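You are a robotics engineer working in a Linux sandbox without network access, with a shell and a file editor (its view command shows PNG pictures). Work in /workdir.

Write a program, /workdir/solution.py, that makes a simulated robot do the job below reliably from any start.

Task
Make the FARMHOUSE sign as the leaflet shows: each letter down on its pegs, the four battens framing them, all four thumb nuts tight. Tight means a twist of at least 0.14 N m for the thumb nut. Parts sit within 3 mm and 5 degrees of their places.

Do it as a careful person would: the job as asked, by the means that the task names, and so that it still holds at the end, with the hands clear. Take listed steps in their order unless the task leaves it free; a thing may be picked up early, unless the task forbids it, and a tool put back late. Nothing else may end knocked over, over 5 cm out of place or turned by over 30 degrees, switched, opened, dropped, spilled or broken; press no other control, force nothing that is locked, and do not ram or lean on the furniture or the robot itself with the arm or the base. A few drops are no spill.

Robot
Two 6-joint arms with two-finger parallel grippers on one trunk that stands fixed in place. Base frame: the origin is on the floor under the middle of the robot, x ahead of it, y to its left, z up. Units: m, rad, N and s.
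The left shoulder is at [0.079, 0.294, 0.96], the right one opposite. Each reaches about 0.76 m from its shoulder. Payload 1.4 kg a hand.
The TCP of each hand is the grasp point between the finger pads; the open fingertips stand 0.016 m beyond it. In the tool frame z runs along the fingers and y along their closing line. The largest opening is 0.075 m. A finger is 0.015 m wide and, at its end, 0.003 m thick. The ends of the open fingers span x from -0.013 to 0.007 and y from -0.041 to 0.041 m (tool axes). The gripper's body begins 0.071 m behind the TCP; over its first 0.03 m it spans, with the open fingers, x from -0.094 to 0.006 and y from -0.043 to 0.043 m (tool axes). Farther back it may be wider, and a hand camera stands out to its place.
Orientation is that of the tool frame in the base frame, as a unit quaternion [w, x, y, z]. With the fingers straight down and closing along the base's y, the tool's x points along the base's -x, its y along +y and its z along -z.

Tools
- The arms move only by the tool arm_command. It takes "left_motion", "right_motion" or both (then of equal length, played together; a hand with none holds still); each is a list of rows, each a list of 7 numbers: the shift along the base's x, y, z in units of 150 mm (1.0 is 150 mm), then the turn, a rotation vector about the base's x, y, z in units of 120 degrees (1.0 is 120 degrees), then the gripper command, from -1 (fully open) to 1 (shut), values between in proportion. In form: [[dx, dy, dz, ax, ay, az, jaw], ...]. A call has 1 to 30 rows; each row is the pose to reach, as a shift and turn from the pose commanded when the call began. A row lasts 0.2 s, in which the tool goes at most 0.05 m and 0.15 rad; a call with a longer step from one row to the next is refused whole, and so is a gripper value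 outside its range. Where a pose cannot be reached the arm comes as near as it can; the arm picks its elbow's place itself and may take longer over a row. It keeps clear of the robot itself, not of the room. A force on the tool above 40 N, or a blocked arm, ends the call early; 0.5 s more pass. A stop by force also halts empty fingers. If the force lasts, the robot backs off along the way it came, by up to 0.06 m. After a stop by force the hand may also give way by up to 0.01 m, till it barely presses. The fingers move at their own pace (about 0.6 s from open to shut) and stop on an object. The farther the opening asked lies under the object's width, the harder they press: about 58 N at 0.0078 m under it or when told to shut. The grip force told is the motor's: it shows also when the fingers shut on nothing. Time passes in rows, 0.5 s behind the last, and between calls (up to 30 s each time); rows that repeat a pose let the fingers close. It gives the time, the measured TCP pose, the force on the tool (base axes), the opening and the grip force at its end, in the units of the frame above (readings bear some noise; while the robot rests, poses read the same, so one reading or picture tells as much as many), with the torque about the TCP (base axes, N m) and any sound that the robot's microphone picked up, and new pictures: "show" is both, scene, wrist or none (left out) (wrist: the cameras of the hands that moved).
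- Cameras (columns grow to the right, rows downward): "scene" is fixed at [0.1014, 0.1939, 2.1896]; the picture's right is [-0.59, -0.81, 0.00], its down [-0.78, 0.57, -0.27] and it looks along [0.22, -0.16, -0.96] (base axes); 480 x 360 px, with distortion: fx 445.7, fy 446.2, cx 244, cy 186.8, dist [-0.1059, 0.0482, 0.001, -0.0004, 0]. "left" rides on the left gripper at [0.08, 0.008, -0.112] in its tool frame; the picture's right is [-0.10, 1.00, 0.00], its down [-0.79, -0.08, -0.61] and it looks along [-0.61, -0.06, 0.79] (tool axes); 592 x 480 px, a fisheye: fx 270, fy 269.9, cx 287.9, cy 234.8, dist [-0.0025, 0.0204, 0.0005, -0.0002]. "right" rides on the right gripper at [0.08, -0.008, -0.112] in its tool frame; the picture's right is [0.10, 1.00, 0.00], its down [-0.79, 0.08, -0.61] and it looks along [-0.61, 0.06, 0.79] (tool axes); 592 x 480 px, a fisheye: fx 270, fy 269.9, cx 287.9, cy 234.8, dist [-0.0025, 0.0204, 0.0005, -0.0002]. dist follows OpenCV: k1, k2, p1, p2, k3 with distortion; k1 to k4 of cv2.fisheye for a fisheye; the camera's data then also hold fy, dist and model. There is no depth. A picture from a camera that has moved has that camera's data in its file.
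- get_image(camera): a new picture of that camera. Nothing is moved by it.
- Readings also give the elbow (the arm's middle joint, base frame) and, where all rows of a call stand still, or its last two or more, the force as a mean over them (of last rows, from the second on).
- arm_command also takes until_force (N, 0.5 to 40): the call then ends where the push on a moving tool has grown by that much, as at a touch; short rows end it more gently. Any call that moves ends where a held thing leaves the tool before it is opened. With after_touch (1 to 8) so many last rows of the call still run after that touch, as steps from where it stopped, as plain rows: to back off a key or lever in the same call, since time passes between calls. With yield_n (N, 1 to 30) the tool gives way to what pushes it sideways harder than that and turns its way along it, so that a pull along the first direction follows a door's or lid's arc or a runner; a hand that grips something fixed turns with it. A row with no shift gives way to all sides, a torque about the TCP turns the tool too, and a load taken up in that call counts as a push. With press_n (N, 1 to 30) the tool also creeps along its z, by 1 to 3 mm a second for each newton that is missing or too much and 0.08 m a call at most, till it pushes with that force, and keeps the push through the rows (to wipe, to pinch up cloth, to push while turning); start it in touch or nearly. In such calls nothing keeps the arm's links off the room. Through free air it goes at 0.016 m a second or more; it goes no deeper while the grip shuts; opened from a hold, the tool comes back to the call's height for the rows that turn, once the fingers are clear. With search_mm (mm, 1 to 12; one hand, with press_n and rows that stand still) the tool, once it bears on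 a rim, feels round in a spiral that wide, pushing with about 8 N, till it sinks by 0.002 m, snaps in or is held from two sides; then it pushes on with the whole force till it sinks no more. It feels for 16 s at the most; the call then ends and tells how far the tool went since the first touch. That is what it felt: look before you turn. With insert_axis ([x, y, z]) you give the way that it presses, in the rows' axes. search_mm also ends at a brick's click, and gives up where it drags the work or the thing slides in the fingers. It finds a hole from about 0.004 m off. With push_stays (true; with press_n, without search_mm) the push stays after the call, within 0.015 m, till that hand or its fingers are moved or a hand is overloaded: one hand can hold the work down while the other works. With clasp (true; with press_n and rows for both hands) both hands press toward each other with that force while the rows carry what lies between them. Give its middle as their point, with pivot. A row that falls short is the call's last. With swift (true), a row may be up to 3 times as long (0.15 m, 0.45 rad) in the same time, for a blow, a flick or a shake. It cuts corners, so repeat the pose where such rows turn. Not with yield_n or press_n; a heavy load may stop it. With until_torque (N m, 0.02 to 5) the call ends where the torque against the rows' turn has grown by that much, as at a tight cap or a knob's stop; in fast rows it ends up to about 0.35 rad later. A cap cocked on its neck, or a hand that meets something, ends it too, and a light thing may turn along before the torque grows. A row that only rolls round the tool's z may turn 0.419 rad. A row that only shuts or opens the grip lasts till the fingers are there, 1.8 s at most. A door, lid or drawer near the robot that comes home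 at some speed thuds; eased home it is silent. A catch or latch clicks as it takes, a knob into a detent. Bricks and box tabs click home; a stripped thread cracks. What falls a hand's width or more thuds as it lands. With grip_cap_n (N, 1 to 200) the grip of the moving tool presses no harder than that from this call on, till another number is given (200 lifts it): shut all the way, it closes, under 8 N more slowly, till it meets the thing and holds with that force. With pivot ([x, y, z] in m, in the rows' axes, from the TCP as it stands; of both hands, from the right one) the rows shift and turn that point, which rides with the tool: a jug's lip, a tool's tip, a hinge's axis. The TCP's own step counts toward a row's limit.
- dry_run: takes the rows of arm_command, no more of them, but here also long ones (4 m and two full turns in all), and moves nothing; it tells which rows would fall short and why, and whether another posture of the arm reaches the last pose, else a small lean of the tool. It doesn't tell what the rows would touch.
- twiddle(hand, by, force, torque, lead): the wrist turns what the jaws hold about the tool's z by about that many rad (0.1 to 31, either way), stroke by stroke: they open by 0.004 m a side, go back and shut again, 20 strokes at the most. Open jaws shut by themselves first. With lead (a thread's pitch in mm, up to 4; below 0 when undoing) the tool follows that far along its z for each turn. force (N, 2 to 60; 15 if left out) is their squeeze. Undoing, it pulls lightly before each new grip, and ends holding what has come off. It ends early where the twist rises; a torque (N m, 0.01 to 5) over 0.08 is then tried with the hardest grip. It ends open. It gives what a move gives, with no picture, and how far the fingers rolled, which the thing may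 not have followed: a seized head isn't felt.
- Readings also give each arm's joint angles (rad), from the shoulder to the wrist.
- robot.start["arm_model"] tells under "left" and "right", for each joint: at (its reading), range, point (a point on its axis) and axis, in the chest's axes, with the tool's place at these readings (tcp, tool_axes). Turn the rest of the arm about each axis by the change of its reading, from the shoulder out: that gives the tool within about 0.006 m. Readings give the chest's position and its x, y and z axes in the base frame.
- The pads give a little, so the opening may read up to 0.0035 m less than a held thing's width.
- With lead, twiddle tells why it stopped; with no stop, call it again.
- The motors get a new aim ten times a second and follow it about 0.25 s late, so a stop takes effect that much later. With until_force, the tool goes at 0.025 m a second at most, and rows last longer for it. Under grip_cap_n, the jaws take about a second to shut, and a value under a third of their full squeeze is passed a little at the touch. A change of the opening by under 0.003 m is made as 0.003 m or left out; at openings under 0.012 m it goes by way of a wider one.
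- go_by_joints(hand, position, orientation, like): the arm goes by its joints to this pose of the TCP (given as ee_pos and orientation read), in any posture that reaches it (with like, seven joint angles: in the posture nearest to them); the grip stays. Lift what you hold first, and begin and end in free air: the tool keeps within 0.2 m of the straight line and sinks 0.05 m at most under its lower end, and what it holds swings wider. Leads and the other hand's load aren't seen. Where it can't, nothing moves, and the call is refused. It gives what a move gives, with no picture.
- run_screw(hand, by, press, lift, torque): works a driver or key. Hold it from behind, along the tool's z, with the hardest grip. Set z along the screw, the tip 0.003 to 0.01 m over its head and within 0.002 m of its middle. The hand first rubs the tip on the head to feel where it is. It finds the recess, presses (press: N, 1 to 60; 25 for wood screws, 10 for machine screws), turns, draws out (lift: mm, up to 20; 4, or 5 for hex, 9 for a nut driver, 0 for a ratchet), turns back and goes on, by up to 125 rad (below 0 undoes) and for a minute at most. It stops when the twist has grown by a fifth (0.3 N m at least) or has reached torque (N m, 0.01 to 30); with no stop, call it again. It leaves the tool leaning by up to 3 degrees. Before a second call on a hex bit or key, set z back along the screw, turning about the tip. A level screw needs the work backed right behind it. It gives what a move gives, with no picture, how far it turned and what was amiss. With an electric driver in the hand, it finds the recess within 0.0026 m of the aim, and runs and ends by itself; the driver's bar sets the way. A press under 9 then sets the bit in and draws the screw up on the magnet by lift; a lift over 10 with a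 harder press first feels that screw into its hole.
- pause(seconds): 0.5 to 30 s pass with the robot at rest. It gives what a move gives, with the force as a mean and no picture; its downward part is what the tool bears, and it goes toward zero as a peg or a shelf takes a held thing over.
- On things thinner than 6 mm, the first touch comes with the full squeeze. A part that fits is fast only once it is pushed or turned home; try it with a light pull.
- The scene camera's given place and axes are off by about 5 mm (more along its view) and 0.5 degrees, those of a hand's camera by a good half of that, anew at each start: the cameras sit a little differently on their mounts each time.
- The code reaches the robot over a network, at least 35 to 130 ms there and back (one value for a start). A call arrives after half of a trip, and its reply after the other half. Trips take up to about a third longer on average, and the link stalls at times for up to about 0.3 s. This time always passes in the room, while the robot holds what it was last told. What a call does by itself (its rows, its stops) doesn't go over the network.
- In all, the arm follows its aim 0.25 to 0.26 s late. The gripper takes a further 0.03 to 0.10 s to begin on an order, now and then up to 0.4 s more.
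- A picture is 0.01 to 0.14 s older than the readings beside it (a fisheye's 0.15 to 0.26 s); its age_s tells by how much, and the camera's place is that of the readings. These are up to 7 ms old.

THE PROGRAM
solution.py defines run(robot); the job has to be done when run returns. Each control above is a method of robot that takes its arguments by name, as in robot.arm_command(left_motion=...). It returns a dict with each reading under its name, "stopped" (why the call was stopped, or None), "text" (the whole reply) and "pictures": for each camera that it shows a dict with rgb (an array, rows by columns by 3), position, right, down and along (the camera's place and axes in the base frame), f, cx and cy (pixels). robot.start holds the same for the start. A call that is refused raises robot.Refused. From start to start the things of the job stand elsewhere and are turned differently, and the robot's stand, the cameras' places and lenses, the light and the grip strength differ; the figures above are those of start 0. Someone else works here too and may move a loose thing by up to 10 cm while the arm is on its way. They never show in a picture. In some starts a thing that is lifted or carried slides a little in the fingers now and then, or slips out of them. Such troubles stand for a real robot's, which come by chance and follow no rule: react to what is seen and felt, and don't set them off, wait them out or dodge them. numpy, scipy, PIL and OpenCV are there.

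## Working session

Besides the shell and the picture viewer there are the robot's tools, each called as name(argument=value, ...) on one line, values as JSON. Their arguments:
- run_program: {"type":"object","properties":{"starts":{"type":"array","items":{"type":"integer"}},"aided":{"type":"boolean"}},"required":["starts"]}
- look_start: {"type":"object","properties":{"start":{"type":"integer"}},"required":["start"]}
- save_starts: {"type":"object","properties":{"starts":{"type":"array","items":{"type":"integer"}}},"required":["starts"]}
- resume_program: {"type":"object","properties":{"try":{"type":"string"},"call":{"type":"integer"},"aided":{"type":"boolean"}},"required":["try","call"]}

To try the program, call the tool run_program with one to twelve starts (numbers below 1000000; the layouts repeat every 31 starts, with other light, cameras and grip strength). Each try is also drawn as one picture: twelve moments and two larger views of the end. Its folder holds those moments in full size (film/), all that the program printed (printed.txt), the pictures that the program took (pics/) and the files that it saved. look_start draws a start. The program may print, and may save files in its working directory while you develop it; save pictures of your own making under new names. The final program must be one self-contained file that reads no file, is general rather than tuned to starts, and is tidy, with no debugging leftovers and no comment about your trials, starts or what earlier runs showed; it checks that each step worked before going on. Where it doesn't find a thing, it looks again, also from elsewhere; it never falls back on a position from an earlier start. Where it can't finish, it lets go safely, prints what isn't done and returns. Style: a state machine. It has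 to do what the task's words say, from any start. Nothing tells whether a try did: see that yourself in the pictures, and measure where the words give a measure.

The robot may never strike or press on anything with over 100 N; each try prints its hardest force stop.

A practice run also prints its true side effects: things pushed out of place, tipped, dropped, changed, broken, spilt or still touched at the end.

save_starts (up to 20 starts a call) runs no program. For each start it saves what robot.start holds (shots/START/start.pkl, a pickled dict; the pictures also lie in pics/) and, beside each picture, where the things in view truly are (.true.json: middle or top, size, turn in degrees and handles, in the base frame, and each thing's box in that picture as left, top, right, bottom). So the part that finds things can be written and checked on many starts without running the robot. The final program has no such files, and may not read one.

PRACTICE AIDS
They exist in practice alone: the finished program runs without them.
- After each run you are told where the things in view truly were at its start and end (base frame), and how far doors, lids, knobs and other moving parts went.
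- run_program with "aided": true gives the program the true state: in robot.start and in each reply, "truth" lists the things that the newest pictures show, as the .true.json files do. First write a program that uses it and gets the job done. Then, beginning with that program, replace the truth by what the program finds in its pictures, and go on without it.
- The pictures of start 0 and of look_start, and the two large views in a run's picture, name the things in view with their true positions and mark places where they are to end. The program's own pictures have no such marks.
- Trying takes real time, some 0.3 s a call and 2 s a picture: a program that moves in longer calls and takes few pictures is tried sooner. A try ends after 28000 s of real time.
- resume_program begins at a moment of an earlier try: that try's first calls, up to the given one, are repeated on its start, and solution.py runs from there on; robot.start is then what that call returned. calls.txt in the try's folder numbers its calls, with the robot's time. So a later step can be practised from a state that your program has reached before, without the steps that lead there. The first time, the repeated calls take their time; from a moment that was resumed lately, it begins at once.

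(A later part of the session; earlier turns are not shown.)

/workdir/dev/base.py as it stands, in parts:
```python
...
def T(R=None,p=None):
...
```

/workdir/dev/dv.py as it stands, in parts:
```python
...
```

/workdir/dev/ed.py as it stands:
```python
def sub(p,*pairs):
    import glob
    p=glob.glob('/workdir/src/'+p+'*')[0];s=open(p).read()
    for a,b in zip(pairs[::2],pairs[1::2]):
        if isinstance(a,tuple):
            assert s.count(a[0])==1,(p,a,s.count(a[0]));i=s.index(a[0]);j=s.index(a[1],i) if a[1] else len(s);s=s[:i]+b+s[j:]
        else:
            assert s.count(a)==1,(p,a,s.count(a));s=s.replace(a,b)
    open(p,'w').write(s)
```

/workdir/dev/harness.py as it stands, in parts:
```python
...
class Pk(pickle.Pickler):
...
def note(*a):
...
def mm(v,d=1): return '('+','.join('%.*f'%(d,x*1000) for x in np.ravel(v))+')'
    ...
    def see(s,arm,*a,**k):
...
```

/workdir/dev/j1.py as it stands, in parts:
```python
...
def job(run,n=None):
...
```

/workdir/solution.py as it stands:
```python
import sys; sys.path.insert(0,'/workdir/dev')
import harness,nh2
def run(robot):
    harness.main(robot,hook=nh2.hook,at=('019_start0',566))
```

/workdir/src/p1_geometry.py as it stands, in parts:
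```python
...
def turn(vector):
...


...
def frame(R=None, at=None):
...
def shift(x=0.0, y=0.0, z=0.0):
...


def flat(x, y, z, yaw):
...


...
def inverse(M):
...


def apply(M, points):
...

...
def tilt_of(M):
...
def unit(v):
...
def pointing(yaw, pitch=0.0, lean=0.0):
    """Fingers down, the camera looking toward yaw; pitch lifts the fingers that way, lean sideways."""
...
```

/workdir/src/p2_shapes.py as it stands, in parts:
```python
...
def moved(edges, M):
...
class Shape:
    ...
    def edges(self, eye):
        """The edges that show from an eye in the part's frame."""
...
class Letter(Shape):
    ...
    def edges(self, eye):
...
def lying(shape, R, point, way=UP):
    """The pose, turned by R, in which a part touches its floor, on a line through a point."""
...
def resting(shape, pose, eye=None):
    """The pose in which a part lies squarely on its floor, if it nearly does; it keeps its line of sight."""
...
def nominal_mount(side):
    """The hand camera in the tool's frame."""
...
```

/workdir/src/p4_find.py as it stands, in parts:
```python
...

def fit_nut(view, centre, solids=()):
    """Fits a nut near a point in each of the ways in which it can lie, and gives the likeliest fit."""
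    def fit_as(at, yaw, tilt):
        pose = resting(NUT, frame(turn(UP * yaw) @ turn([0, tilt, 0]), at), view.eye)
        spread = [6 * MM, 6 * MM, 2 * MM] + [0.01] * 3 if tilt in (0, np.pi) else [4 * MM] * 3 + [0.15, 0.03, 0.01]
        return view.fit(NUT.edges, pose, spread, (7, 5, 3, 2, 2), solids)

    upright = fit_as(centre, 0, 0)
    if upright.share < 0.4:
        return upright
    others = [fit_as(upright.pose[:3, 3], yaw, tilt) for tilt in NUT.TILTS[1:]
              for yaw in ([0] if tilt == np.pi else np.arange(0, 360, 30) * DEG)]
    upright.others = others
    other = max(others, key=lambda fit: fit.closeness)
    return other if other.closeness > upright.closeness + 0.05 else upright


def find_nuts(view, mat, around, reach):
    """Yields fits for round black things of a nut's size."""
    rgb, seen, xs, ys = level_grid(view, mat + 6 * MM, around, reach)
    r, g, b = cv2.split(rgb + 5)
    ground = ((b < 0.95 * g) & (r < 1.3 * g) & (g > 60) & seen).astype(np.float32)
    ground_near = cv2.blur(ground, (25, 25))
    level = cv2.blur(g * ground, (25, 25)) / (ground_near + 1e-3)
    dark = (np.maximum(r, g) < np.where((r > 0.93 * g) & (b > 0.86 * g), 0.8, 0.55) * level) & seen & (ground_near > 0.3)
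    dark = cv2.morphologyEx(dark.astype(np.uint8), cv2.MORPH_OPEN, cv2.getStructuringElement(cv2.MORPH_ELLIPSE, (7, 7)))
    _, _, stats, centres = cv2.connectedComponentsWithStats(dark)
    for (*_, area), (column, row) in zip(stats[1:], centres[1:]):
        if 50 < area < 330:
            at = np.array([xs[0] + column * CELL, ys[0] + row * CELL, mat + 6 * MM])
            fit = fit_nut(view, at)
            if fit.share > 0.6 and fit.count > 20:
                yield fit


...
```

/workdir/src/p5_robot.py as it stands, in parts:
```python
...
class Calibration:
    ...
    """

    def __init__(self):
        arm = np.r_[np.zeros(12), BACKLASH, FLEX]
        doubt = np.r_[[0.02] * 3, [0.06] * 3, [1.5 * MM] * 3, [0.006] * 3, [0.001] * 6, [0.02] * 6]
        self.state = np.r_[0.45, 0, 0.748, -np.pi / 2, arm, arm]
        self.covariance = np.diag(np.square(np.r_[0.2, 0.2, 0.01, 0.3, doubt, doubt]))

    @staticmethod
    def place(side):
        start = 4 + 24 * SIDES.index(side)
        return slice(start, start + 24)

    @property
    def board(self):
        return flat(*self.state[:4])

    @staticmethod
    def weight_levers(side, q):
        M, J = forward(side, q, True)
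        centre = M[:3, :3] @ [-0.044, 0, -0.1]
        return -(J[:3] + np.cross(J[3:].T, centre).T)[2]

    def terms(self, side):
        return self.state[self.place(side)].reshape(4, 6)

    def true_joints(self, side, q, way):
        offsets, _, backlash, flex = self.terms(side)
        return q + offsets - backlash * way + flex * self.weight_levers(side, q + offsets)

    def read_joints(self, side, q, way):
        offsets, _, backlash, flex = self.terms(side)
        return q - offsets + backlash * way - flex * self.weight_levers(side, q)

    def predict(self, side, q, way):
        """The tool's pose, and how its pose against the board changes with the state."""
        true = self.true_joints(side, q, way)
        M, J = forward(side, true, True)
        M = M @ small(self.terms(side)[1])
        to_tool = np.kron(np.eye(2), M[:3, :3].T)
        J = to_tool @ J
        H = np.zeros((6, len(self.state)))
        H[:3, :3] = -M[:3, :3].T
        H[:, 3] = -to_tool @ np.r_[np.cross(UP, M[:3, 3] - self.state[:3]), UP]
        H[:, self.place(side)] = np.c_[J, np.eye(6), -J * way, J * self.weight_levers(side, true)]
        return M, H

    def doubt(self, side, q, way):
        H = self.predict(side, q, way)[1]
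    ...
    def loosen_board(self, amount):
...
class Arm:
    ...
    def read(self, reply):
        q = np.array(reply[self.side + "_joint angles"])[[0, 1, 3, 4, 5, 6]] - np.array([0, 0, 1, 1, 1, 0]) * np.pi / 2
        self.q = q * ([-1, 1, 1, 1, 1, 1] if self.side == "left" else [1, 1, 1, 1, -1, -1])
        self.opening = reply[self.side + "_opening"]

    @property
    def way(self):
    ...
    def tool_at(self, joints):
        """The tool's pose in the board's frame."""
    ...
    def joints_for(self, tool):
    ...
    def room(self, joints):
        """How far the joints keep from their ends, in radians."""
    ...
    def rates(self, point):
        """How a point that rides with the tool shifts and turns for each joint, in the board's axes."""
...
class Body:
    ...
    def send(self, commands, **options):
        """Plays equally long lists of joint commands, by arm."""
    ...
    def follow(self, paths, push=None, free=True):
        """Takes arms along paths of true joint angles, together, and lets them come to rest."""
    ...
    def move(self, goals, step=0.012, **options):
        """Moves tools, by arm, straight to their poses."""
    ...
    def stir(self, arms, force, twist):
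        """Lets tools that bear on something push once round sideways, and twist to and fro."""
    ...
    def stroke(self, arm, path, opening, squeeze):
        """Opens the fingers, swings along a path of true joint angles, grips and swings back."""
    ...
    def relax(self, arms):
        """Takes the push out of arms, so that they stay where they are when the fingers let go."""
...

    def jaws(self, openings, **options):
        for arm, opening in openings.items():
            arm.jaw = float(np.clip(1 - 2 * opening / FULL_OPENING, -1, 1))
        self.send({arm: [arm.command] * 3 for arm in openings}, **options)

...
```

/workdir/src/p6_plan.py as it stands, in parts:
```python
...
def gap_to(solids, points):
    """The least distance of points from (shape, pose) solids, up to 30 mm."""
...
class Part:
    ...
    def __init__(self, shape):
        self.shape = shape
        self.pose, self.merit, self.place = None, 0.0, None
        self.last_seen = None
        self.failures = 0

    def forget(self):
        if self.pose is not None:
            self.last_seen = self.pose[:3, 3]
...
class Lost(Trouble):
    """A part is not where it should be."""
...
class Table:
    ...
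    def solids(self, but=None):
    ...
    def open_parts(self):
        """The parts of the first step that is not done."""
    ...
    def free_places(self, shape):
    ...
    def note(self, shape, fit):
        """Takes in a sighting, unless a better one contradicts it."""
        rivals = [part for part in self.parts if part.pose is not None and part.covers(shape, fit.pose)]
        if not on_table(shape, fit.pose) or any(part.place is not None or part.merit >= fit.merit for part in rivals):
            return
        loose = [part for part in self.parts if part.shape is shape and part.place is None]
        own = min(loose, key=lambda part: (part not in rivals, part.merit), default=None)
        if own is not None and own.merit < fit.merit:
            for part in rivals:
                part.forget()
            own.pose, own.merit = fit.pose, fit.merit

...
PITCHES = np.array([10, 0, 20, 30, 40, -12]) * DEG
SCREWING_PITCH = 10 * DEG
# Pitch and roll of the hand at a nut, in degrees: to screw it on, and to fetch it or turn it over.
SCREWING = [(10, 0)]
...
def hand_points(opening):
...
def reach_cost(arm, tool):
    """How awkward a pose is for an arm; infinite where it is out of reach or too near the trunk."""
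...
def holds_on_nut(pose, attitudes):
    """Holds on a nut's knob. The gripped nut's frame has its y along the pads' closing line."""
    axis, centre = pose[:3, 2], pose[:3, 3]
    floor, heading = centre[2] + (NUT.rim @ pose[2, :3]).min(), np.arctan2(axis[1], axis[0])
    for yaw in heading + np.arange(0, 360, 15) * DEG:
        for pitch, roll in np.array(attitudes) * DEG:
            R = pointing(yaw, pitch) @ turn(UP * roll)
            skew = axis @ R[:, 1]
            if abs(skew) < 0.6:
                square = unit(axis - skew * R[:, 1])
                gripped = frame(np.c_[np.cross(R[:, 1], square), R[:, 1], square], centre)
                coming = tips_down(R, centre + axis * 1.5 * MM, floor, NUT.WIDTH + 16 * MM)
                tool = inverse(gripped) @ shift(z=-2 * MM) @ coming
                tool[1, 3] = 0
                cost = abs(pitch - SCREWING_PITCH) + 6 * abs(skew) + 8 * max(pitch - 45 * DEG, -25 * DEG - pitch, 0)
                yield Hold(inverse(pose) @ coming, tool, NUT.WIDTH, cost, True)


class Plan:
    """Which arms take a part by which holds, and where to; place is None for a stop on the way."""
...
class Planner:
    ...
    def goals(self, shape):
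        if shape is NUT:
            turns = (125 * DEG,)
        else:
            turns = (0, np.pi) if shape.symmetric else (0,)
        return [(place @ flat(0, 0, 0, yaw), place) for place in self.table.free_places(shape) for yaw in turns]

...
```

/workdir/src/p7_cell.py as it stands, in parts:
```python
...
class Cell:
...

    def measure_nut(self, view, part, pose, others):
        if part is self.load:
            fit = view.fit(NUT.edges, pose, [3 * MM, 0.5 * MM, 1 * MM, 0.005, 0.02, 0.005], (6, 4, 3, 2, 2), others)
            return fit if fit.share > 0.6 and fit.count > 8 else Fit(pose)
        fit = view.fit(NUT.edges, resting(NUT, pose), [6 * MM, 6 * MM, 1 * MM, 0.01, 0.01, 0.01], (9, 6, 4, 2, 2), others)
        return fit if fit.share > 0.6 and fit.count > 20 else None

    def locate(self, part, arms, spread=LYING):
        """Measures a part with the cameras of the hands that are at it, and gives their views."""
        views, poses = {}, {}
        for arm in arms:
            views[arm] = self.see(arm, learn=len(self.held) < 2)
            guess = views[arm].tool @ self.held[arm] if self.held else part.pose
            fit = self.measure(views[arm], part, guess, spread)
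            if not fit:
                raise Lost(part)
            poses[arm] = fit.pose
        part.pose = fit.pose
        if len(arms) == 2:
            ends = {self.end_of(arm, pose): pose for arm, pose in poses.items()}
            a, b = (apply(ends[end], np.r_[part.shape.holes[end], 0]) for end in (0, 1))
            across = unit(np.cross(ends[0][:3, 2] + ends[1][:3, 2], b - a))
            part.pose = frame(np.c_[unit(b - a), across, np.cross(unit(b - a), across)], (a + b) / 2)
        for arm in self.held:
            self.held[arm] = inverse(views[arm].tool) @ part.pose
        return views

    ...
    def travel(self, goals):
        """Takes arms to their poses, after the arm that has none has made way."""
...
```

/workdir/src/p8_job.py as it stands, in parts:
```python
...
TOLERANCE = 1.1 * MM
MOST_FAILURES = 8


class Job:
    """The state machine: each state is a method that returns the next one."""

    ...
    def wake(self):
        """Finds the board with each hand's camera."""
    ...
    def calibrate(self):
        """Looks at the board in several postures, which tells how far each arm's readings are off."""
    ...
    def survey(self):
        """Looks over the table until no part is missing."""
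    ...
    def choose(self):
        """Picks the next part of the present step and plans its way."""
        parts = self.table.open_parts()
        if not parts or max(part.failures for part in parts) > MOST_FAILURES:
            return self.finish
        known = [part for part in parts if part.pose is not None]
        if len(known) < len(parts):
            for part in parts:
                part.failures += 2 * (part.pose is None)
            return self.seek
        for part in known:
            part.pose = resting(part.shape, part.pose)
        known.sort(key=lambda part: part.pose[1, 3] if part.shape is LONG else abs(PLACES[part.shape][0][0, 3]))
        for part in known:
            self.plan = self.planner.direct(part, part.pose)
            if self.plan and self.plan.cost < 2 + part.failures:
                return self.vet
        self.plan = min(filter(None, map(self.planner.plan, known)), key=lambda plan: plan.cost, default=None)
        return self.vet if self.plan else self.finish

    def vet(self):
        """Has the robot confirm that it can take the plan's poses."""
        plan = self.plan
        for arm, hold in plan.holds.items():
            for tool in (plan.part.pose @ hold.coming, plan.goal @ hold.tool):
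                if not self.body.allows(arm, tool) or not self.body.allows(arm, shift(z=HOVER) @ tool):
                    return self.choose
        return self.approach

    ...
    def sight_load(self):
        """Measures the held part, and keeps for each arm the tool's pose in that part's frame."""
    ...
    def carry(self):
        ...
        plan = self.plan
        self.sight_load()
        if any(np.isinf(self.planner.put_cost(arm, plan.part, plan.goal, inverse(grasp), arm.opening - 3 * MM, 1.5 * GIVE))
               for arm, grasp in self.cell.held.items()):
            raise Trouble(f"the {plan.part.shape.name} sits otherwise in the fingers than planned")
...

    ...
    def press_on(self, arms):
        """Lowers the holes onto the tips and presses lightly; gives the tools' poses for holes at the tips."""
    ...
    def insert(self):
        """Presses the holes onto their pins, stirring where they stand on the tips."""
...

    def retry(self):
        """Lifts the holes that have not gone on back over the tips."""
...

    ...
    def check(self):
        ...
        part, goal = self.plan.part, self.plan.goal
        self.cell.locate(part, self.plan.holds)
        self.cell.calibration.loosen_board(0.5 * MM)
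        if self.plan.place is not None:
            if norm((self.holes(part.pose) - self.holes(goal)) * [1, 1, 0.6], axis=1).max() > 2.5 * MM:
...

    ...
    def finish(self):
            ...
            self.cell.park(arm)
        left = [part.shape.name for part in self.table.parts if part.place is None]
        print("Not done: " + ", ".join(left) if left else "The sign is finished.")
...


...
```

View /workdir/v/o.png

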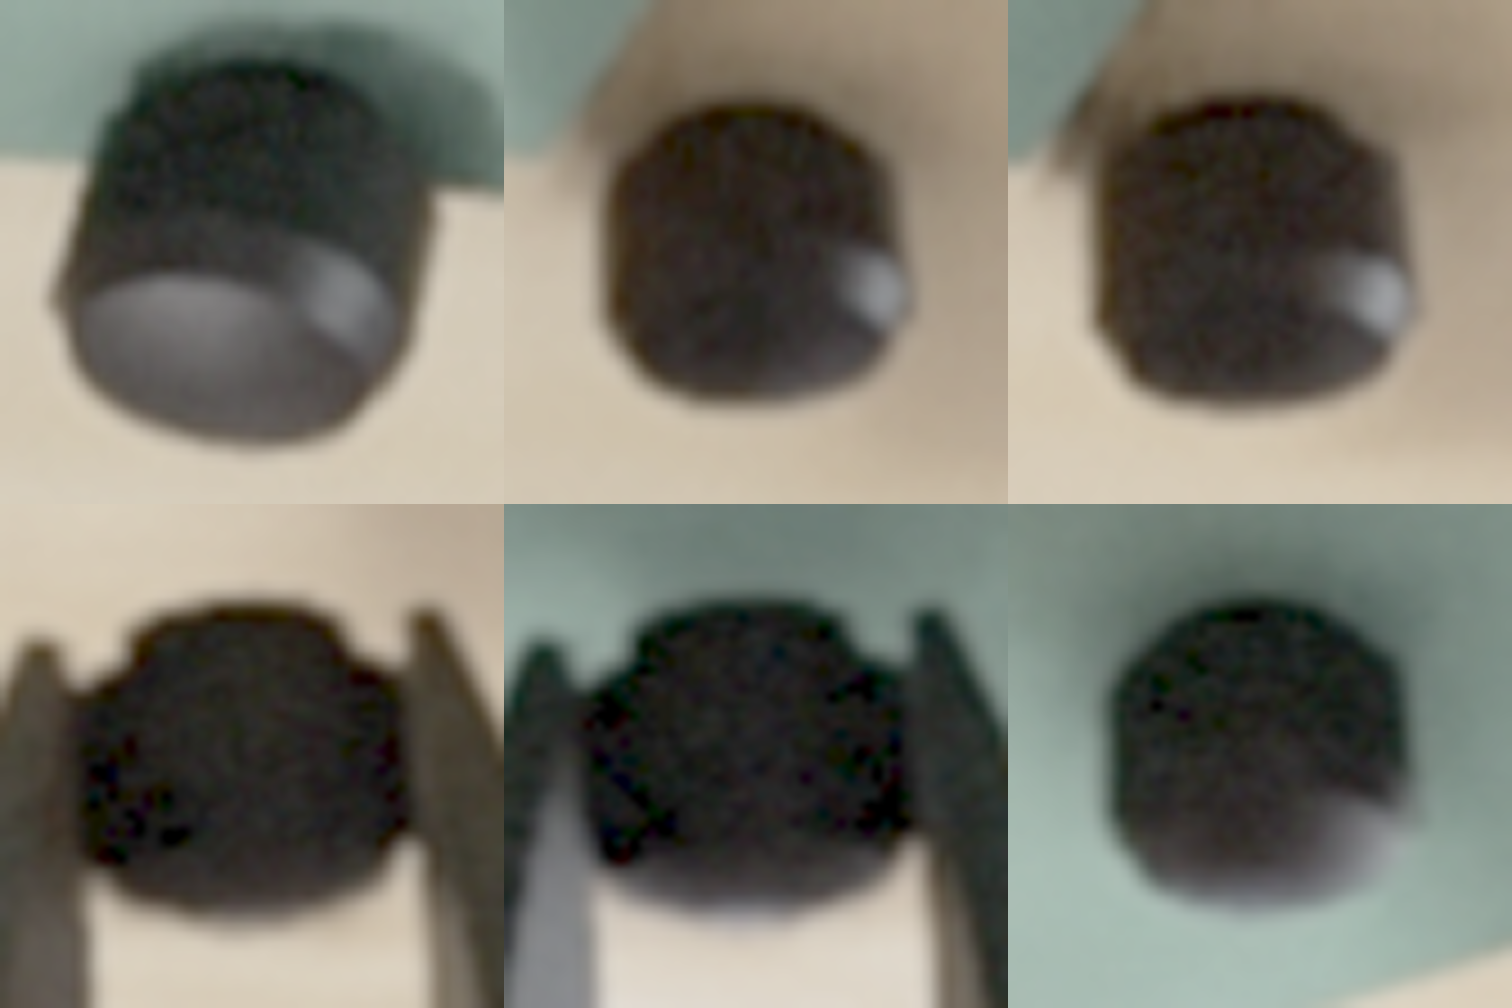

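```bash
cd /workdir; cat > dev/x9.py <<'EOF'
from ed import sub
sub('p4',
('def fit_nut(','def find_nuts'),
'''def fit_nut(view, pose, solids=()):
    """Fits a nut that lies about as at a pose, but anywhere near it."""
    rolls = 0.15 if 20 * DEG < tilt_of(pose) < 160 * DEG else 0.01
    pose = resting(NUT, pose, view.eye)
    level = frame(at=pose[:3, 3])
    turned = inverse(level) @ pose
    fit = view.fit(lambda eye: moved(NUT.edges(eye @ turned[:3, :3]), turned), level,
                   [7 * MM, 7 * MM, 1.5 * MM, 0.01, 0.01, rolls], (8, 5, 3, 2, 2), solids)
    fit.pose = fit.pose @ turned
    return fit


def fit_nut_all_ways(view, centre, solids=()):
    """Fits a nut near a point in each of the ways in which it can lie, upright first."""
    centre = fit_nut(view, frame(at=centre), solids).pose[:3, 3]
    return [fit_nut(view, frame(turn(UP * yaw) @ turn([0, tilt, 0]), centre), solids) for tilt in NUT.TILTS
            for yaw in ([0] if tilt in (0, np.pi) else np.arange(0, 360, 20) * DEG)]


''',
'''            fit = fit_nut(view, at)
''','''            fit = fit_nut(view, frame(at=at))
            if 0.35 < fit.share < 0.8:
                fit = max(fit_nut_all_ways(view, at), key=lambda fit: fit.share)
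''')
sub('p5','''        self.opening = reply[self.side + "_opening"]
''','''        self.opening = reply[self.side + "_opening"]
        self.twist = reply[self.side + "_moment"][2]
''',
'''    def jaws(self, openings, **options):''','''    def jaws(self, openings):''',
'''for arm in openings}, **options)''','''for arm in openings}, grip_cap_n=200)''')
sub('p6',
'''        self.failures = 0

    def forget(self):''','''        self.failures = 0
        self.inspected = self.tight = False

    def forget(self):''',
'''        self.pose, self.merit, self.place = None, 0.0, None

    def covers''','''        self.pose, self.merit, self.place = None, 0.0, None
        self.inspected = False

    def covers''',
'''            own.pose, own.merit = fit.pose, fit.merit''','''            own.pose, own.merit, own.inspected = fit.pose, fit.merit, False''',
'''centre + axis * 1.5 * MM, floor''','''centre + axis * 1.5 * MM + R[:, 2] * 3 * MM, floor''',
'''    @staticmethod
    def viewpoint(''','''    @staticmethod
    def swing(arm, place, grasp, height, until=None):
        """True joint angles that turn a hand about a stud, from as far clockwise as it gets to the other end."""
        def tool(yaw):
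            turned = place @ flat(0, 0, 0, yaw) @ grasp
            return shift(z=height - turned[2, 3]) @ turned

        def reached(yaw):
            return arm.room(arm.joints_for(tool(yaw))) > 0.06 and np.isfinite(reach_cost(arm, tool(yaw)))

        ends = [NUT_YAW, NUT_YAW]
        for end, step in ((0, -4 * DEG), (1, 4 * DEG)):
            while reached(ends[end] + step):
                ends[end] += step
        low, high = ends[0], ends[1] if until is None else until
        return [arm.joints_for(tool(yaw)) for yaw in np.linspace(low, high, int((high - low) / 0.38) + 2)]

    def side_view(self, part, sights):
        """An arm and a pose from which a nut shows from the side, unlike the earlier sights; or None."""
        pose, best, least = lying(NUT, np.eye(3), part.pose[:3, 3]), None, np.inf
        for hold in holds_on_nut(pose, FETCHING):
            tool = shift(z=HOVER) @ pose @ hold.coming
            sight = unit(apply(tool, nominal_mount("left")[:3, 3]) - pose[:3, 3])
            apart = min([norm(sight - other) for other in sights] + [1.0])
            cost = 6 * (1 - apart) + (2 if sights else 6) * abs(np.arccos(sight[2]) - 62 * DEG)
            if cost < least and gap_to(self.table.solids() + PINS, apply(tool, hand_points(hold.opening))) > 8 * MM:
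                for arm in self.arms:
                    if cost + reach_cost(arm, tool) < least:
                        best, least = (arm, tool), cost + reach_cost(arm, tool)
        return best

    @staticmethod
    def viewpoint(''',
'turns = (125 * DEG,)','turns = (NUT_YAW,)',
'SCREWING_PITCH = 10 * DEG\n','SCREWING_PITCH, NUT_YAW = 10 * DEG, 125 * DEG\n',
)
sub('p7',
('    def measure_nut(','    def locate('),
'''    def measure_nut(self, view, part, pose, others):
        """A nut in the fingers shows little of itself; where it does not fit, their opening vouches for it."""
        if part is not self.load:
            fit = fit_nut(view, pose, others)
            return fit if fit.share > 0.55 and fit.count > 20 else None
        fit = view.fit(NUT.edges, pose, [3 * MM, 0.5 * MM, 1.5 * MM, 0.005, 0.02, 0.005], (8, 5, 3, 2, 2), others)
        if fit.share > 0.6 and fit.count > 8:
            return fit
        return Fit(pose) if abs(view.opening - NUT.WIDTH) < 4 * MM else None

''')
sub('p8',
'MOST_FAILURES = 8\n','''MOST_FAILURES = 8
STROKE_GRASP = frame(pointing(0, SCREWING_PITCH)) @ frame(at=-PAD)
STROKE_HEIGHT, STROKE_OPENING = LONG.height + 20 * MM, NUT.WIDTH + 16 * MM
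LOOSE_TURNS, TWIST = 4.2, 0.27
''',
'''        if not parts or max(part.failures for part in parts) > MOST_FAILURES:
            return self.finish
''','''        if not parts:
            return self.tighten
        if max(part.failures for part in parts) > MOST_FAILURES:
            return self.finish
''',
'''        known.sort(key=lambda part: part.pose[1, 3] if''','''        if known[0].shape is NUT:
            return self.choose_nut
        known.sort(key=lambda part: part.pose[1, 3] if''',
'''    def vet(self):''','''    def choose_nut(self):
        """Picks the nut that lies nearest to a free stud, and plans its way once it is known how it lies."""
        def distance(part):
            return min(norm(place[:2, 3] - part.pose[:2, 3]) for place in self.table.free_places(NUT))

        part = min(self.table.open_parts(), key=lambda part: distance(part) + 0.05 * part.failures)
        if not part.inspected:
            self.plan = Plan(part, {}, part.pose, None, 0)
            return self.inspect
        self.plan = self.planner.plan(part)
        if not self.plan:
            part.failures += 2
            part.forget()
        return self.vet if self.plan else self.choose

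    def inspect(self):
        """Looks at a nut from several sides till it is plain which way up it lies."""
        part, sights, total = self.plan.part, [], 0
        for _ in range(3):
            arm, tool = self.planner.side_view(part, sights) or (None, None)
            if arm is None:
                break
            self.cell.travel({arm: tool})
            self.body.jaws({arm: STROKE_OPENING})
            view = self.cell.see(arm)
            fits = fit_nut_all_ways(view, part.pose[:3, 3], self.table.solids(but=part))
            sights.append(unit(view.eye - part.pose[:3, 3]))
            total = total + np.array([fit.closeness for fit in fits])
            best = fits[total.argmax()]
            if max(fit.share for fit in fits) < 0.6:
                raise Lost(part)
            part.pose = resting(NUT, best.pose)
            others = [score for score, fit in zip(total, fits) if fit.pose[:3, 2] @ best.pose[:3, 2] < np.cos(45 * DEG)]
            if total.max() > max(others) + 0.9:
                break
        part.inspected = True
        return self.choose

    def vet(self):''',
'''            self.sight_load()
        return self.insert
''','''            self.sight_load()
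        return self.engage if part.shape is NUT else self.insert
''',
'''    def retry(self):''','''    def engage(self):
        """Sets the nut on its stud, gives it a first turn and tries it with a light pull."""
        cell, plan = self.cell, self.plan
        (arm, grasp), = self.grasps.items()
        self.press_on([arm])
        self.body.stir([arm], 1.5, 0)
        held, cell.held, cell.load = cell.held, {}, None
        plan.part.pose = plan.part.place = plan.place
        path = self.planner.swing(arm, plan.place, grasp, arm.tool[2, 3] - 3 * MM, NUT_YAW)
        self.body.follow({arm: path[::-1]}, free=False)
        low = arm.tool
        self.body.move({arm: shift(z=6 * MM) @ low}, 0.003, free=False)
        if arm.tool[2, 3] < low[2, 3] + 3 * MM:
            self.body.move({arm: low}, 0.003, free=False)
            return self.run_down
        cell.held, cell.load, plan.part.place = held, plan.part, None
        self.body.move({arm: shift(z=12 * MM) @ arm.tool}, 0.004, free=False)
        return self.retry

    def strokes(self, arm, part, turns, squeeze):
        """Turns a nut stroke by stroke, with a grip so light that it slips once the nut is seated."""
        path = self.planner.swing(arm, part.place, STROKE_GRASP, STROKE_HEIGHT)
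        for _ in range(max(round(turns * 2 * np.pi / max(path[-1][5] - path[0][5], 1)), 1)):
            self.body.stroke(arm, path, STROKE_OPENING, squeeze)
            if arm.opening < NUT.WIDTH - 5 * MM:
                raise Lost(part)
        self.body.jaws({arm: STROKE_OPENING})
        return path

    def run_down(self):
        """Runs the nut down to just above the batten, so that the frame stays level for the other nuts."""
        (arm,) = self.grasps
        self.strokes(arm, self.plan.part, LOOSE_TURNS, 15)
        self.body.move({arm: shift(z=HOVER) @ arm.tool}, 0.01)
        self.cell.calibration.loosen_board(1 * MM)
        return self.choose

    def tighten(self):
        """Runs the next nut home and tightens it."""
        loose = [part for part in self.table.parts if part.shape is NUT and not part.tight]
        part = min(loose, key=lambda part: (part.failures > MOST_FAILURES, part.place[0, 3]), default=None)
        if part is None or part.failures > MOST_FAILURES:
            return self.finish
        self.plan = Plan(part, {}, part.place, part.place, 0)
        arm = max(self.cell.arms, key=lambda arm: arm.outward * part.place[0, 3])
        start = arm.tool_at(self.planner.swing(arm, part.place, STROKE_GRASP, STROKE_HEIGHT)[0])
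        self.cell.travel({arm: shift(z=HOVER) @ start})
        self.body.jaws({arm: STROKE_OPENING})
        self.body.move({arm: start @ self.cell.see(arm).to_arm}, 0.007)
        for turns in (1.9, 0.7, 1.3, 2):
            path = self.strokes(arm, part, turns, 25)
            self.body.follow({arm: path[:5]}, free=False)
            part.tight = self.wrench(arm, part.place, max(-arm.twist, 0.11) + TWIST)
            if part.tight:
                break
            self.body.follow({arm: path[:1]}, free=False)
        self.body.move({arm: shift(z=HOVER) @ arm.tool}, 0.01)
        self.cell.calibration.loosen_board(1 * MM)
        part.failures += 3 * (not part.tight)
        return self.tighten

    def wrench(self, arm, place, twist):
        """Turns a nut on with the hardest grip, in small steps; True if the wrist comes to bear that twist."""
        self.body.jaws({arm: 0.0})
        start, step = arm.q[5], 0.035
        while arm.twist < twist and start - arm.q[5] < 1.1 and step < 0.3:
            before = arm.q[5]
            turning = np.linalg.solve(arm.rates(place[:3, 3]), [0, 0, 0, 0, 0, -step])
            self.body.send({arm: [arm.command + turning] * 2})
            step = 0.035 + (before - arm.q[5]) * (1.5 if arm.twist < twist - TWIST / 2 else 0.6)
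        reached = arm.twist >= twist
        self.body.relax([arm])
        self.body.jaws({arm: STROKE_OPENING})
        return reached

    def retry(self):''',
'''        self.cell.locate(part, self.plan.holds)
        self.cell.calibration.loosen_board(0.5 * MM)
''','''        if part.shape is NUT:
            part.pose, part.inspected = resting(NUT, goal), False
            return self.choose
        self.cell.locate(part, self.plan.holds)
        self.cell.calibration.loosen_board(0.5 * MM)
''',
'''        left = [part.shape.name for part in self.table.parts if part.place is None]''',
'''        left = [part.shape.name for part in self.table.parts if part.place is None or part.shape is NUT and not part.tight]''')
EOF
cd dev; python3 x9.py; cat > nh3.py <<'EOF'
from dv import *
from harness import note,mm,ST
import dv
def hook(job,R):
    cell,body,tb=job.cell,job.body,job.table
    job.wake();job.calibrate();job.survey()
    f0=dv.fit_nut_all_ways
    def f(view,c,solids=()):
        fits=f0(view,c,solids);cl=np.array([x.closeness for x in fits])
        if ST[0]=='inspect': note('    ways a%.0f'%(np.arccos(unit(view.eye-c)[2])/DEG),mm(c,0),'%.2f'%cl[0],*['%.2f@%d'%(cl[1+18*i:19+18*i].max(),20*cl[1+18*i:19+18*i].argmax()) for i in range(3)],'%.2f'%cl[-1])
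        return fits
    dv.fit_nut_all_ways=f
    nuts=[p for p in tb.parts if p.shape is NUT and p.pose is not None]
    for p in sorted(nuts,key=lambda p:p.pose[0,3]):
        try:
            job.plan=Plan(p,{},p.pose,None,0);job.inspect();note('NUT',mm(p.pose[:3,3],0),'tilt%.0f'%(tilt_of(p.pose)/DEG))
        except Trouble as t: note('T',t)
EOF
cd ..; sed -i 's/nh2/nh3/g' solution.py; python3 - <<'EOF'
import sys; sys.path.insert(0,'/workdir/dev')
from j1 import *
from show import view
j=job('019_start0',566)
for p in j.table.parts:
    if p.shape is NUT:
        S=[]
        for k in range(3):
            t0=time.time();a,T=j.planner.side_view(p,S);s=unit((T@a.mount)[:3,3]-p.pose[:3,3]);S.append(s);print(a.side,'%.0f %.0f'%(np.arccos(s[2])/DEG,np.arctan2(s[1],s[0])/DEG),'%.1fs'%(time.time()-t0),end=' | ')
        print()
for a,pl in zip([j.cell.arms[0]]*2+[j.cell.arms[1]]*2,PLACES[NUT]):
    P=j.planner.swing(a,pl,STROKE_GRASP,STROKE_HEIGHT);print(len(P),P[0],P[-1])
v,e=view('023_start0',571);t0=time.time();F=fit_nut_all_ways(v,np.array([.452,.05,-.009]));print(time.time()-t0,np.round([f.closeness for f in F],2))
EOF
```

```text
right 61 -141 0.1s | right 61 -36 0.1s | right 58 152 0.1s | 
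right 61 -81 0.1s | right 61 -6 0.1s | right 66 -149 0.1s | 
left 64 -84 0.1s | left 64 -9 0.1s | left 65 -154 0.1s | 
left 62 -84 0.1s | left 62 -9 0.1s | left 63 -154 0.1s | 
12 [-0.3504  0.445   0.5158 -0.9144 -0.166  -1.8509] [-0.2705  0.4481  0.5114 -0.8891  0.1573  1.9881]
12 [-0.2636  0.7936 -0.0876 -0.6568 -0.1652 -1.8681] [-0.2042  0.7973 -0.0938 -0.6324  0.1571  1.9917]
12 [-0.3042  0.4185  0.5766 -0.9333 -0.1555 -1.8983] [-0.2146  0.4071  0.5945 -0.9401  0.1556  2.001 ]
12 [-0.2269  0.7618 -0.0139 -0.685  -0.1551 -1.906 ] [-0.1613  0.7485  0.0104 -0.6948  0.1546  2.0177]
0.3922863006591797 [0.59 0.42 0.53 0.45 0.41 0.38 0.34 0.31 0.35 0.4  0.44 0.32 0.33 0.35 0.41 0.54 0.48 0.53 0.48 0.5  0.38 0.37 0.37 0.44 0.41 0.41 0.37 0.41 0.45 0.47 0.41 0.39 0.43
 0.46 0.48 0.47 0.49 0.35 0.35 0.34 0.47 0.4  0.46 0.45 0.46 0.41 0.36 0.44 0.46 0.43 0.44 0.35 0.3  0.28 0.4  0.54]
```

run_program(starts=[2,14,17,25,26,9])

```text
start 2: the program ran to its end; ended at 200 s after 89 calls; force stops 0; side effects: none; picture: runs/025_start2/film.png
truly, at the start (base frame, m): short batten middle [0.402, 0.307, 0.747], turned 138.0 degrees; tin f letter middle [0.288, 0.349, 0.746], turned -155.0 degrees; tin a letter middle [0.253, 0.142, 0.746], turned 24.0 degrees; long batten middle [0.575, -0.039, 0.747], turned -93.0 degrees; tin r letter middle [0.292, 0.249, 0.746], turned -87.0 degrees; tin h letter middle [0.263, 0.02, 0.746], turned -25.0 degrees; short batten middle [0.336, -0.51, 0.747], turned 46.0 degrees; tin o letter middle [0.266, -0.253, 0.746], turned -69.0 degrees; tin u letter middle [0.292, -0.415, 0.746], turned -93.0 degrees; long batten middle [0.524, -0.073, 0.747], turned -90.0 degrees; tin s letter middle [0.292, -0.166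, 0.746], turned -86.0 degrees; tin e letter middle [0.444, -0.449, 0.746], turned 58.0 degrees; tin m letter middle [0.292, -0.083, 0.746], turned -92.0 degrees; thumb nut middle [0.752, 0.183, 0.739], turned -154.0 degrees; thumb nut middle [0.669, -0.432, 0.739], turned 63.0 degrees; thumb nut middle [0.621, 0.293, 0.739], turned -105.0 degrees
truly, at the end (base frame, m): short batten middle [0.402, 0.307, 0.747], turned 138.0 degrees; tin f letter middle [0.288, 0.349, 0.746], turned -155.0 degrees; tin a letter middle [0.253, 0.142, 0.746], turned 24.0 degrees; long batten middle [0.575, -0.039, 0.747], turned -93.0 degrees; tin r letter middle [0.292, 0.249, 0.746], turned -87.0 degrees; tin h letter middle [0.263, 0.02, 0.746], turned -25.0 degrees; short batten middle [0.336, -0.51, 0.747], turned 46.0 degrees; tin o letter middle [0.266, -0.253, 0.746], turned -69.0 degrees; tin u letter middle [0.292, -0.415, 0.746], turned -93.0 degrees; long batten middle [0.524, -0.073, 0.747], turned -90.0 degrees; tin s letter middle [0.292, -0.166, 0.746], turned -86.0 degrees; tin e letter middle [0.444, -0.449, 0.746], turned 58.0 degrees; tin m letter middle [0.292, -0.083, 0.746], turned -92.0 degrees; thumb nut middle [0.752, 0.183, 0.739], turned -154.0 degrees; thumb nut middle [0.669, -0.432, 0.739], turned 63.0 degrees; thumb nut middle [0.621, 0.293, 0.739], turned -105.0 degrees

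start 14: the program ran to its end; ended at 218 s after 96 calls; force stops 0; side effects: none; picture: runs/025_start14/film.png
truly, at the start (base frame, m): short batten middle [0.481, 0.377, 0.747], turned -66.0 degrees; tin f letter middle [0.384, 0.388, 0.746], turned 70.0 degrees; tin a letter middle [0.31, 0.309, 0.746], turned -1.0 degrees; long batten middle [0.572, 0.026, 0.747], turned 91.0 degrees; tin r letter middle [0.286, 0.393, 0.746], turned -116.0 degrees; tin h letter middle [0.292, 0.05, 0.746], turned -85.0 degrees; short batten middle [0.35, -0.483, 0.739], turned -172.0 degrees; tin o letter middle [0.243, -0.189, 0.744], turned 172.0 degrees; tin u letter middle [0.299, -0.354, 0.746], turned -120.0 degrees; long batten middle [0.524, -0.023, 0.747], turned -90.0 degrees; tin s letter middle [0.292, -0.116, 0.746], turned -86.0 degrees; tin e letter middle [0.292, -0.282, 0.746], turned -88.0 degrees; tin m letter middle [0.292, -0.033, 0.746], turned -92.0 degrees; thumb nut middle [0.644, 0.332, 0.739], turned 177.0 degrees; thumb nut middle [0.488, -0.392, 0.747], turned -70.0 degrees; thumb nut middle [0.561, 0.432, 0.739], turned -171.0 degrees
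truly, at the end (base frame, m): short batten middle [0.481, 0.377, 0.747], turned -66.0 degrees; tin f letter middle [0.384, 0.388, 0.746], turned 70.0 degrees; tin a letter middle [0.31, 0.309, 0.746], turned -1.0 degrees; long batten middle [0.572, 0.026, 0.747], turned 91.0 degrees; tin h letter middle [0.292, 0.05, 0.746], turned -85.0 degrees; short batten middle [0.35, -0.483, 0.739], turned -172.0 degrees; tin o letter middle [0.243, -0.189, 0.744], turned 172.0 degrees; tin u letter middle [0.299, -0.354, 0.746], turned -120.0 degrees; long batten middle [0.524, -0.023, 0.747], turned -90.0 degrees; tin s letter middle [0.292, -0.116, 0.746], turned -86.0 degrees; tin e letter middle [0.292, -0.282, 0.746], turned -88.0 degrees; tin m letter middle [0.292, -0.033, 0.746], turned -92.0 degrees; thumb nut middle [0.644, 0.332, 0.739], turned 177.0 degrees; thumb nut middle [0.488, -0.392, 0.747], turned -70.0 degrees; thumb nut middle [0.561, 0.432, 0.739], turned -171.0 degrees; thumb nut middle [0.529, -0.46, 0.747], turned 151.0 degrees

start 17: the program ran to its end; ended at 208 s after 94 calls; force stops 0; side effects: none; picture: runs/025_start17/film.png
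truly, at the start (base frame, m): short batten middle [0.467, 0.315, 0.747], turned 0.0 degrees; tin f letter middle [0.342, 0.133, 0.746], turned -88.0 degrees; tin a letter middle [0.475, 0.413, 0.742], turned 64.0 degrees; long batten middle [0.624, -0.043, 0.747], turned -90.0 degrees; tin r letter middle [0.333, 0.358, 0.746], turned 101.0 degrees; tin h letter middle [0.342, 0.05, 0.746], turned -85.0 degrees; short batten middle [0.607, -0.441, 0.747], turned 51.0 degrees; tin o letter middle [0.343, -0.102, 0.746], turned 179.0 degrees; tin u letter middle [0.322, -0.351, 0.746], turned -2.0 degrees; long batten middle [0.574, -0.023, 0.747], turned -90.0 degrees; tin s letter middle [0.355, -0.436, 0.746], turned 17.0 degrees; tin e letter middle [0.342, -0.282, 0.746], turned -88.0 degrees; tin m letter middle [0.326, -0.023, 0.746], turned -9.0 degrees; thumb nut middle [0.637, 0.313, 0.747], turned -135.0 degrees; thumb nut middle [0.73, -0.284, 0.739], turned -39.0 degrees; thumb nut middle [0.575, 0.438, 0.741], turned 157.0 degrees
truly, at the end (base frame, m): short batten middle [0.467, 0.315, 0.747], turned 0.0 degrees; tin f letter middle [0.342, 0.133, 0.746], turned -88.0 degrees; tin a letter middle [0.475, 0.413, 0.742], turned 64.0 degrees; long batten middle [0.624, -0.043, 0.747], turned -90.0 degrees; tin r letter middle [0.333, 0.358, 0.746], turned 101.0 degrees; tin h letter middle [0.342, 0.05, 0.746], turned -85.0 degrees; short batten middle [0.607, -0.441, 0.747], turned 51.0 degrees; tin o letter middle [0.343, -0.102, 0.746], turned 179.0 degrees; tin u letter middle [0.322, -0.351, 0.746], turned -2.0 degrees; long batten middle [0.574, -0.023, 0.747], turned -90.0 degrees; tin s letter middle [0.355, -0.436, 0.746], turned 17.0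 degrees; tin e letter middle [0.342, -0.282, 0.746], turned -88.0 degrees; tin m letter middle [0.326, -0.023, 0.746], turned -9.0 degrees; thumb nut middle [0.637, 0.313, 0.747], turned -135.0 degrees; thumb nut middle [0.73, -0.284, 0.739], turned -39.0 degrees; thumb nut middle [0.575, 0.438, 0.741], turned 157.0 degrees

start 25: the program ran to its end; ended at 191 s after 89 calls; force stops 0; side effects: none; picture: runs/025_start25/film.png
truly, at the start (base frame, m): short batten middle [0.647, 0.406, 0.746], turned -116.0 degrees; tin f letter middle [0.312, 0.373, 0.746], turned 115.0 degrees; tin a letter middle [0.33, 0.245, 0.746], turned -176.0 degrees; long batten middle [0.637, -0.019, 0.747], turned -95.0 degrees; tin r letter middle [0.496, 0.418, 0.746], turned 85.0 degrees; tin h letter middle [0.342, 0.1, 0.746], turned -85.0 degrees; short batten middle [0.56, -0.371, 0.747], turned 82.0 degrees; tin o letter middle [0.303, -0.141, 0.746], turned -8.0 degrees; tin u letter middle [0.325, -0.39, 0.746], turned -23.0 degrees; long batten middle [0.574, 0.027, 0.747], turned -90.0 degrees; tin s letter middle [0.342, -0.066, 0.746], turned -86.0 degrees; tin e letter middle [0.342, -0.232, 0.746], turned -88.0 degrees; tin m letter middle [0.342, 0.017, 0.746], turned -92.0 degrees; thumb nut middle [0.674, 0.304, 0.739], turned -80.0 degrees; thumb nut middle [0.689, -0.347, 0.739], turned 86.0 degrees; thumb nut middle [0.302, 0.442, 0.747], turned 54.0 degrees
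truly, at the end (base frame, m): short batten middle [0.647, 0.406, 0.746], turned -116.0 degrees; tin f letter middle [0.312, 0.373, 0.746], turned 115.0 degrees; tin a letter middle [0.33, 0.245, 0.746], turned -176.0 degrees; long batten middle [0.637, -0.019, 0.747], turned -95.0 degrees; tin r letter middle [0.496, 0.418, 0.746], turned 85.0 degrees; tin h letter middle [0.342, 0.1, 0.746], turned -85.0 degrees; short batten middle [0.56, -0.371, 0.747], turned 82.0 degrees; tin o letter middle [0.303, -0.141, 0.746], turned -8.0 degrees; tin u letter middle [0.325, -0.39, 0.746], turned -23.0 degrees; long batten middle [0.574, 0.027, 0.747], turned -90.0 degrees; tin s letter middle [0.342, -0.066, 0.746], turned -86.0 degrees; tin e letter middle [0.342, -0.232, 0.746], turned -88.0 degrees; tin m letter middle [0.342, 0.017, 0.746], turned -92.0 degrees; thumb nut middle [0.674, 0.304, 0.739], turned -80.0 degrees; thumb nut middle [0.689, -0.347, 0.739], turned 86.0 degrees; thumb nut middle [0.668, -0.429, 0.739], turned 116.0 degrees

start 26: the program ran to its end; ended at 177 s after 83 calls; force stops 0; side effects: none; picture: runs/025_start26/film.png
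truly, at the start (base frame, m): short batten middle [0.417, 0.215, 0.747], turned 0.0 degrees; tin f letter middle [0.295, 0.015, 0.746], turned -84.0 degrees; tin a letter middle [0.435, 0.295, 0.746], turned 31.0 degrees; long batten middle [0.574, -0.143, 0.747], turned -90.0 degrees; tin r letter middle [0.277, 0.295, 0.746], turned 101.0 degrees; tin h letter middle [0.276, 0.18, 0.746], turned 106.0 degrees; short batten middle [0.509, -0.583, 0.745], turned -100.0 degrees; tin o letter middle [0.292, -0.394, 0.746], turned -138.0 degrees; tin u letter middle [0.442, -0.479, 0.746], turned -101.0 degrees; long batten middle [0.524, -0.123, 0.747], turned -90.0 degrees; tin s letter middle [0.286, -0.296, 0.746], turned -120.0 degrees; tin e letter middle [0.357, -0.565, 0.746], turned 25.0 degrees; tin m letter middle [0.292, -0.133, 0.746], turned -92.0 degrees; thumb nut middle [0.624, 0.067, 0.739], turned 161.0 degrees; thumb nut middle [0.701, -0.42, 0.739], turned -118.0 degrees; thumb nut middle [0.581, 0.338, 0.739], turned 22.0 degrees
truly, at the end (base frame, m): short batten middle [0.417, 0.215, 0.747], turned 0.0 degrees; tin f letter middle [0.295, 0.015, 0.746], turned -84.0 degrees; tin a letter middle [0.435, 0.295, 0.746], turned 31.0 degrees; long batten middle [0.574, -0.143, 0.747], turned -90.0 degrees; tin r letter middle [0.277, 0.295, 0.746], turned 101.0 degrees; tin h letter middle [0.276, 0.18, 0.746], turned 106.0 degrees; short batten middle [0.509, -0.583, 0.745], turned -100.0 degrees; tin o letter middle [0.292, -0.394, 0.746], turned -138.0 degrees; tin u letter middle [0.442, -0.479, 0.746], turned -101.0 degrees; long batten middle [0.524, -0.123, 0.747], turned -90.0 degrees; tin s letter middle [0.286, -0.296, 0.746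], turned -120.0 degrees; tin e letter middle [0.357, -0.565, 0.746], turned 25.0 degrees; tin m letter middle [0.292, -0.133, 0.746], turned -92.0 degrees; thumb nut middle [0.624, 0.067, 0.739], turned 161.0 degrees; thumb nut middle [0.701, -0.42, 0.739], turned -118.0 degrees; thumb nut middle [0.581, 0.338, 0.739], turned 22.0 degrees

start 9: the program ran to its end; ended at 204 s after 94 calls; force stops 0; side effects: none; picture: runs/025_start9/film.png
truly, at the start (base frame, m): short batten middle [0.374, 0.329, 0.747], turned 107.0 degrees; tin f letter middle [0.36, 0.138, 0.746], turned -51.0 degrees; tin a letter middle [0.392, 0.216, 0.746], turned -94.0 degrees; long batten middle [0.674, -0.043, 0.747], turned -90.0 degrees; tin r letter middle [0.522, 0.383, 0.746], turned -135.0 degrees; tin h letter middle [0.392, 0.05, 0.746], turned -85.0 degrees; short batten middle [0.621, -0.477, 0.746], turned 71.0 degrees; tin o letter middle [0.366, -0.197, 0.746], turned 129.0 degrees; tin u letter middle [0.38, -0.273, 0.746], turned -99.0 degrees; long batten middle [0.717, -0.126, 0.739], turned -91.0 degrees; tin s letter middle [0.392, -0.116, 0.746], turned -86.0 degrees; tin e letter middle [0.472, -0.46, 0.746], turned 138.0 degrees; tin m letter middle [0.373, -0.041, 0.746], turned 107.0 degrees; thumb nut middle [0.779, 0.274, 0.739], turned -52.0 degrees; thumb nut middle [0.614, -0.341, 0.747], turned 2.0 degrees; thumb nut middle [0.467, 0.319, 0.747], turned 166.0 degrees
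truly, at the end (base frame, m): short batten middle [0.374, 0.329, 0.747], turned 107.0 degrees; tin f letter middle [0.36, 0.138, 0.746], turned -51.0 degrees; tin a letter middle [0.392, 0.216, 0.746], turned -94.0 degrees; long batten middle [0.674, -0.043, 0.747], turned -90.0 degrees; tin r letter middle [0.522, 0.383, 0.746], turned -135.0 degrees; tin h letter middle [0.392, 0.05, 0.746], turned -85.0 degrees; short batten middle [0.621, -0.477, 0.746], turned 71.0 degrees; tin o letter middle [0.366, -0.197, 0.746], turned 129.0 degrees; tin u letter middle [0.38, -0.273, 0.746], turned -99.0 degrees; long batten middle [0.717, -0.126, 0.739], turned -91.0 degrees; tin s letter middle [0.392, -0.116, 0.746], turned -86.0 degrees; tin e letter middle [0.472, -0.46, 0.746], turned 138.0 degrees; tin m letter middle [0.373, -0.041, 0.746], turned 107.0 degrees; thumb nut middle [0.779, 0.274, 0.739], turned -52.0 degrees; thumb nut middle [0.541, 0.318, 0.747], turned -120.0 degrees; thumb nut middle [0.548, -0.454, 0.747], turned 70.0 degrees
```

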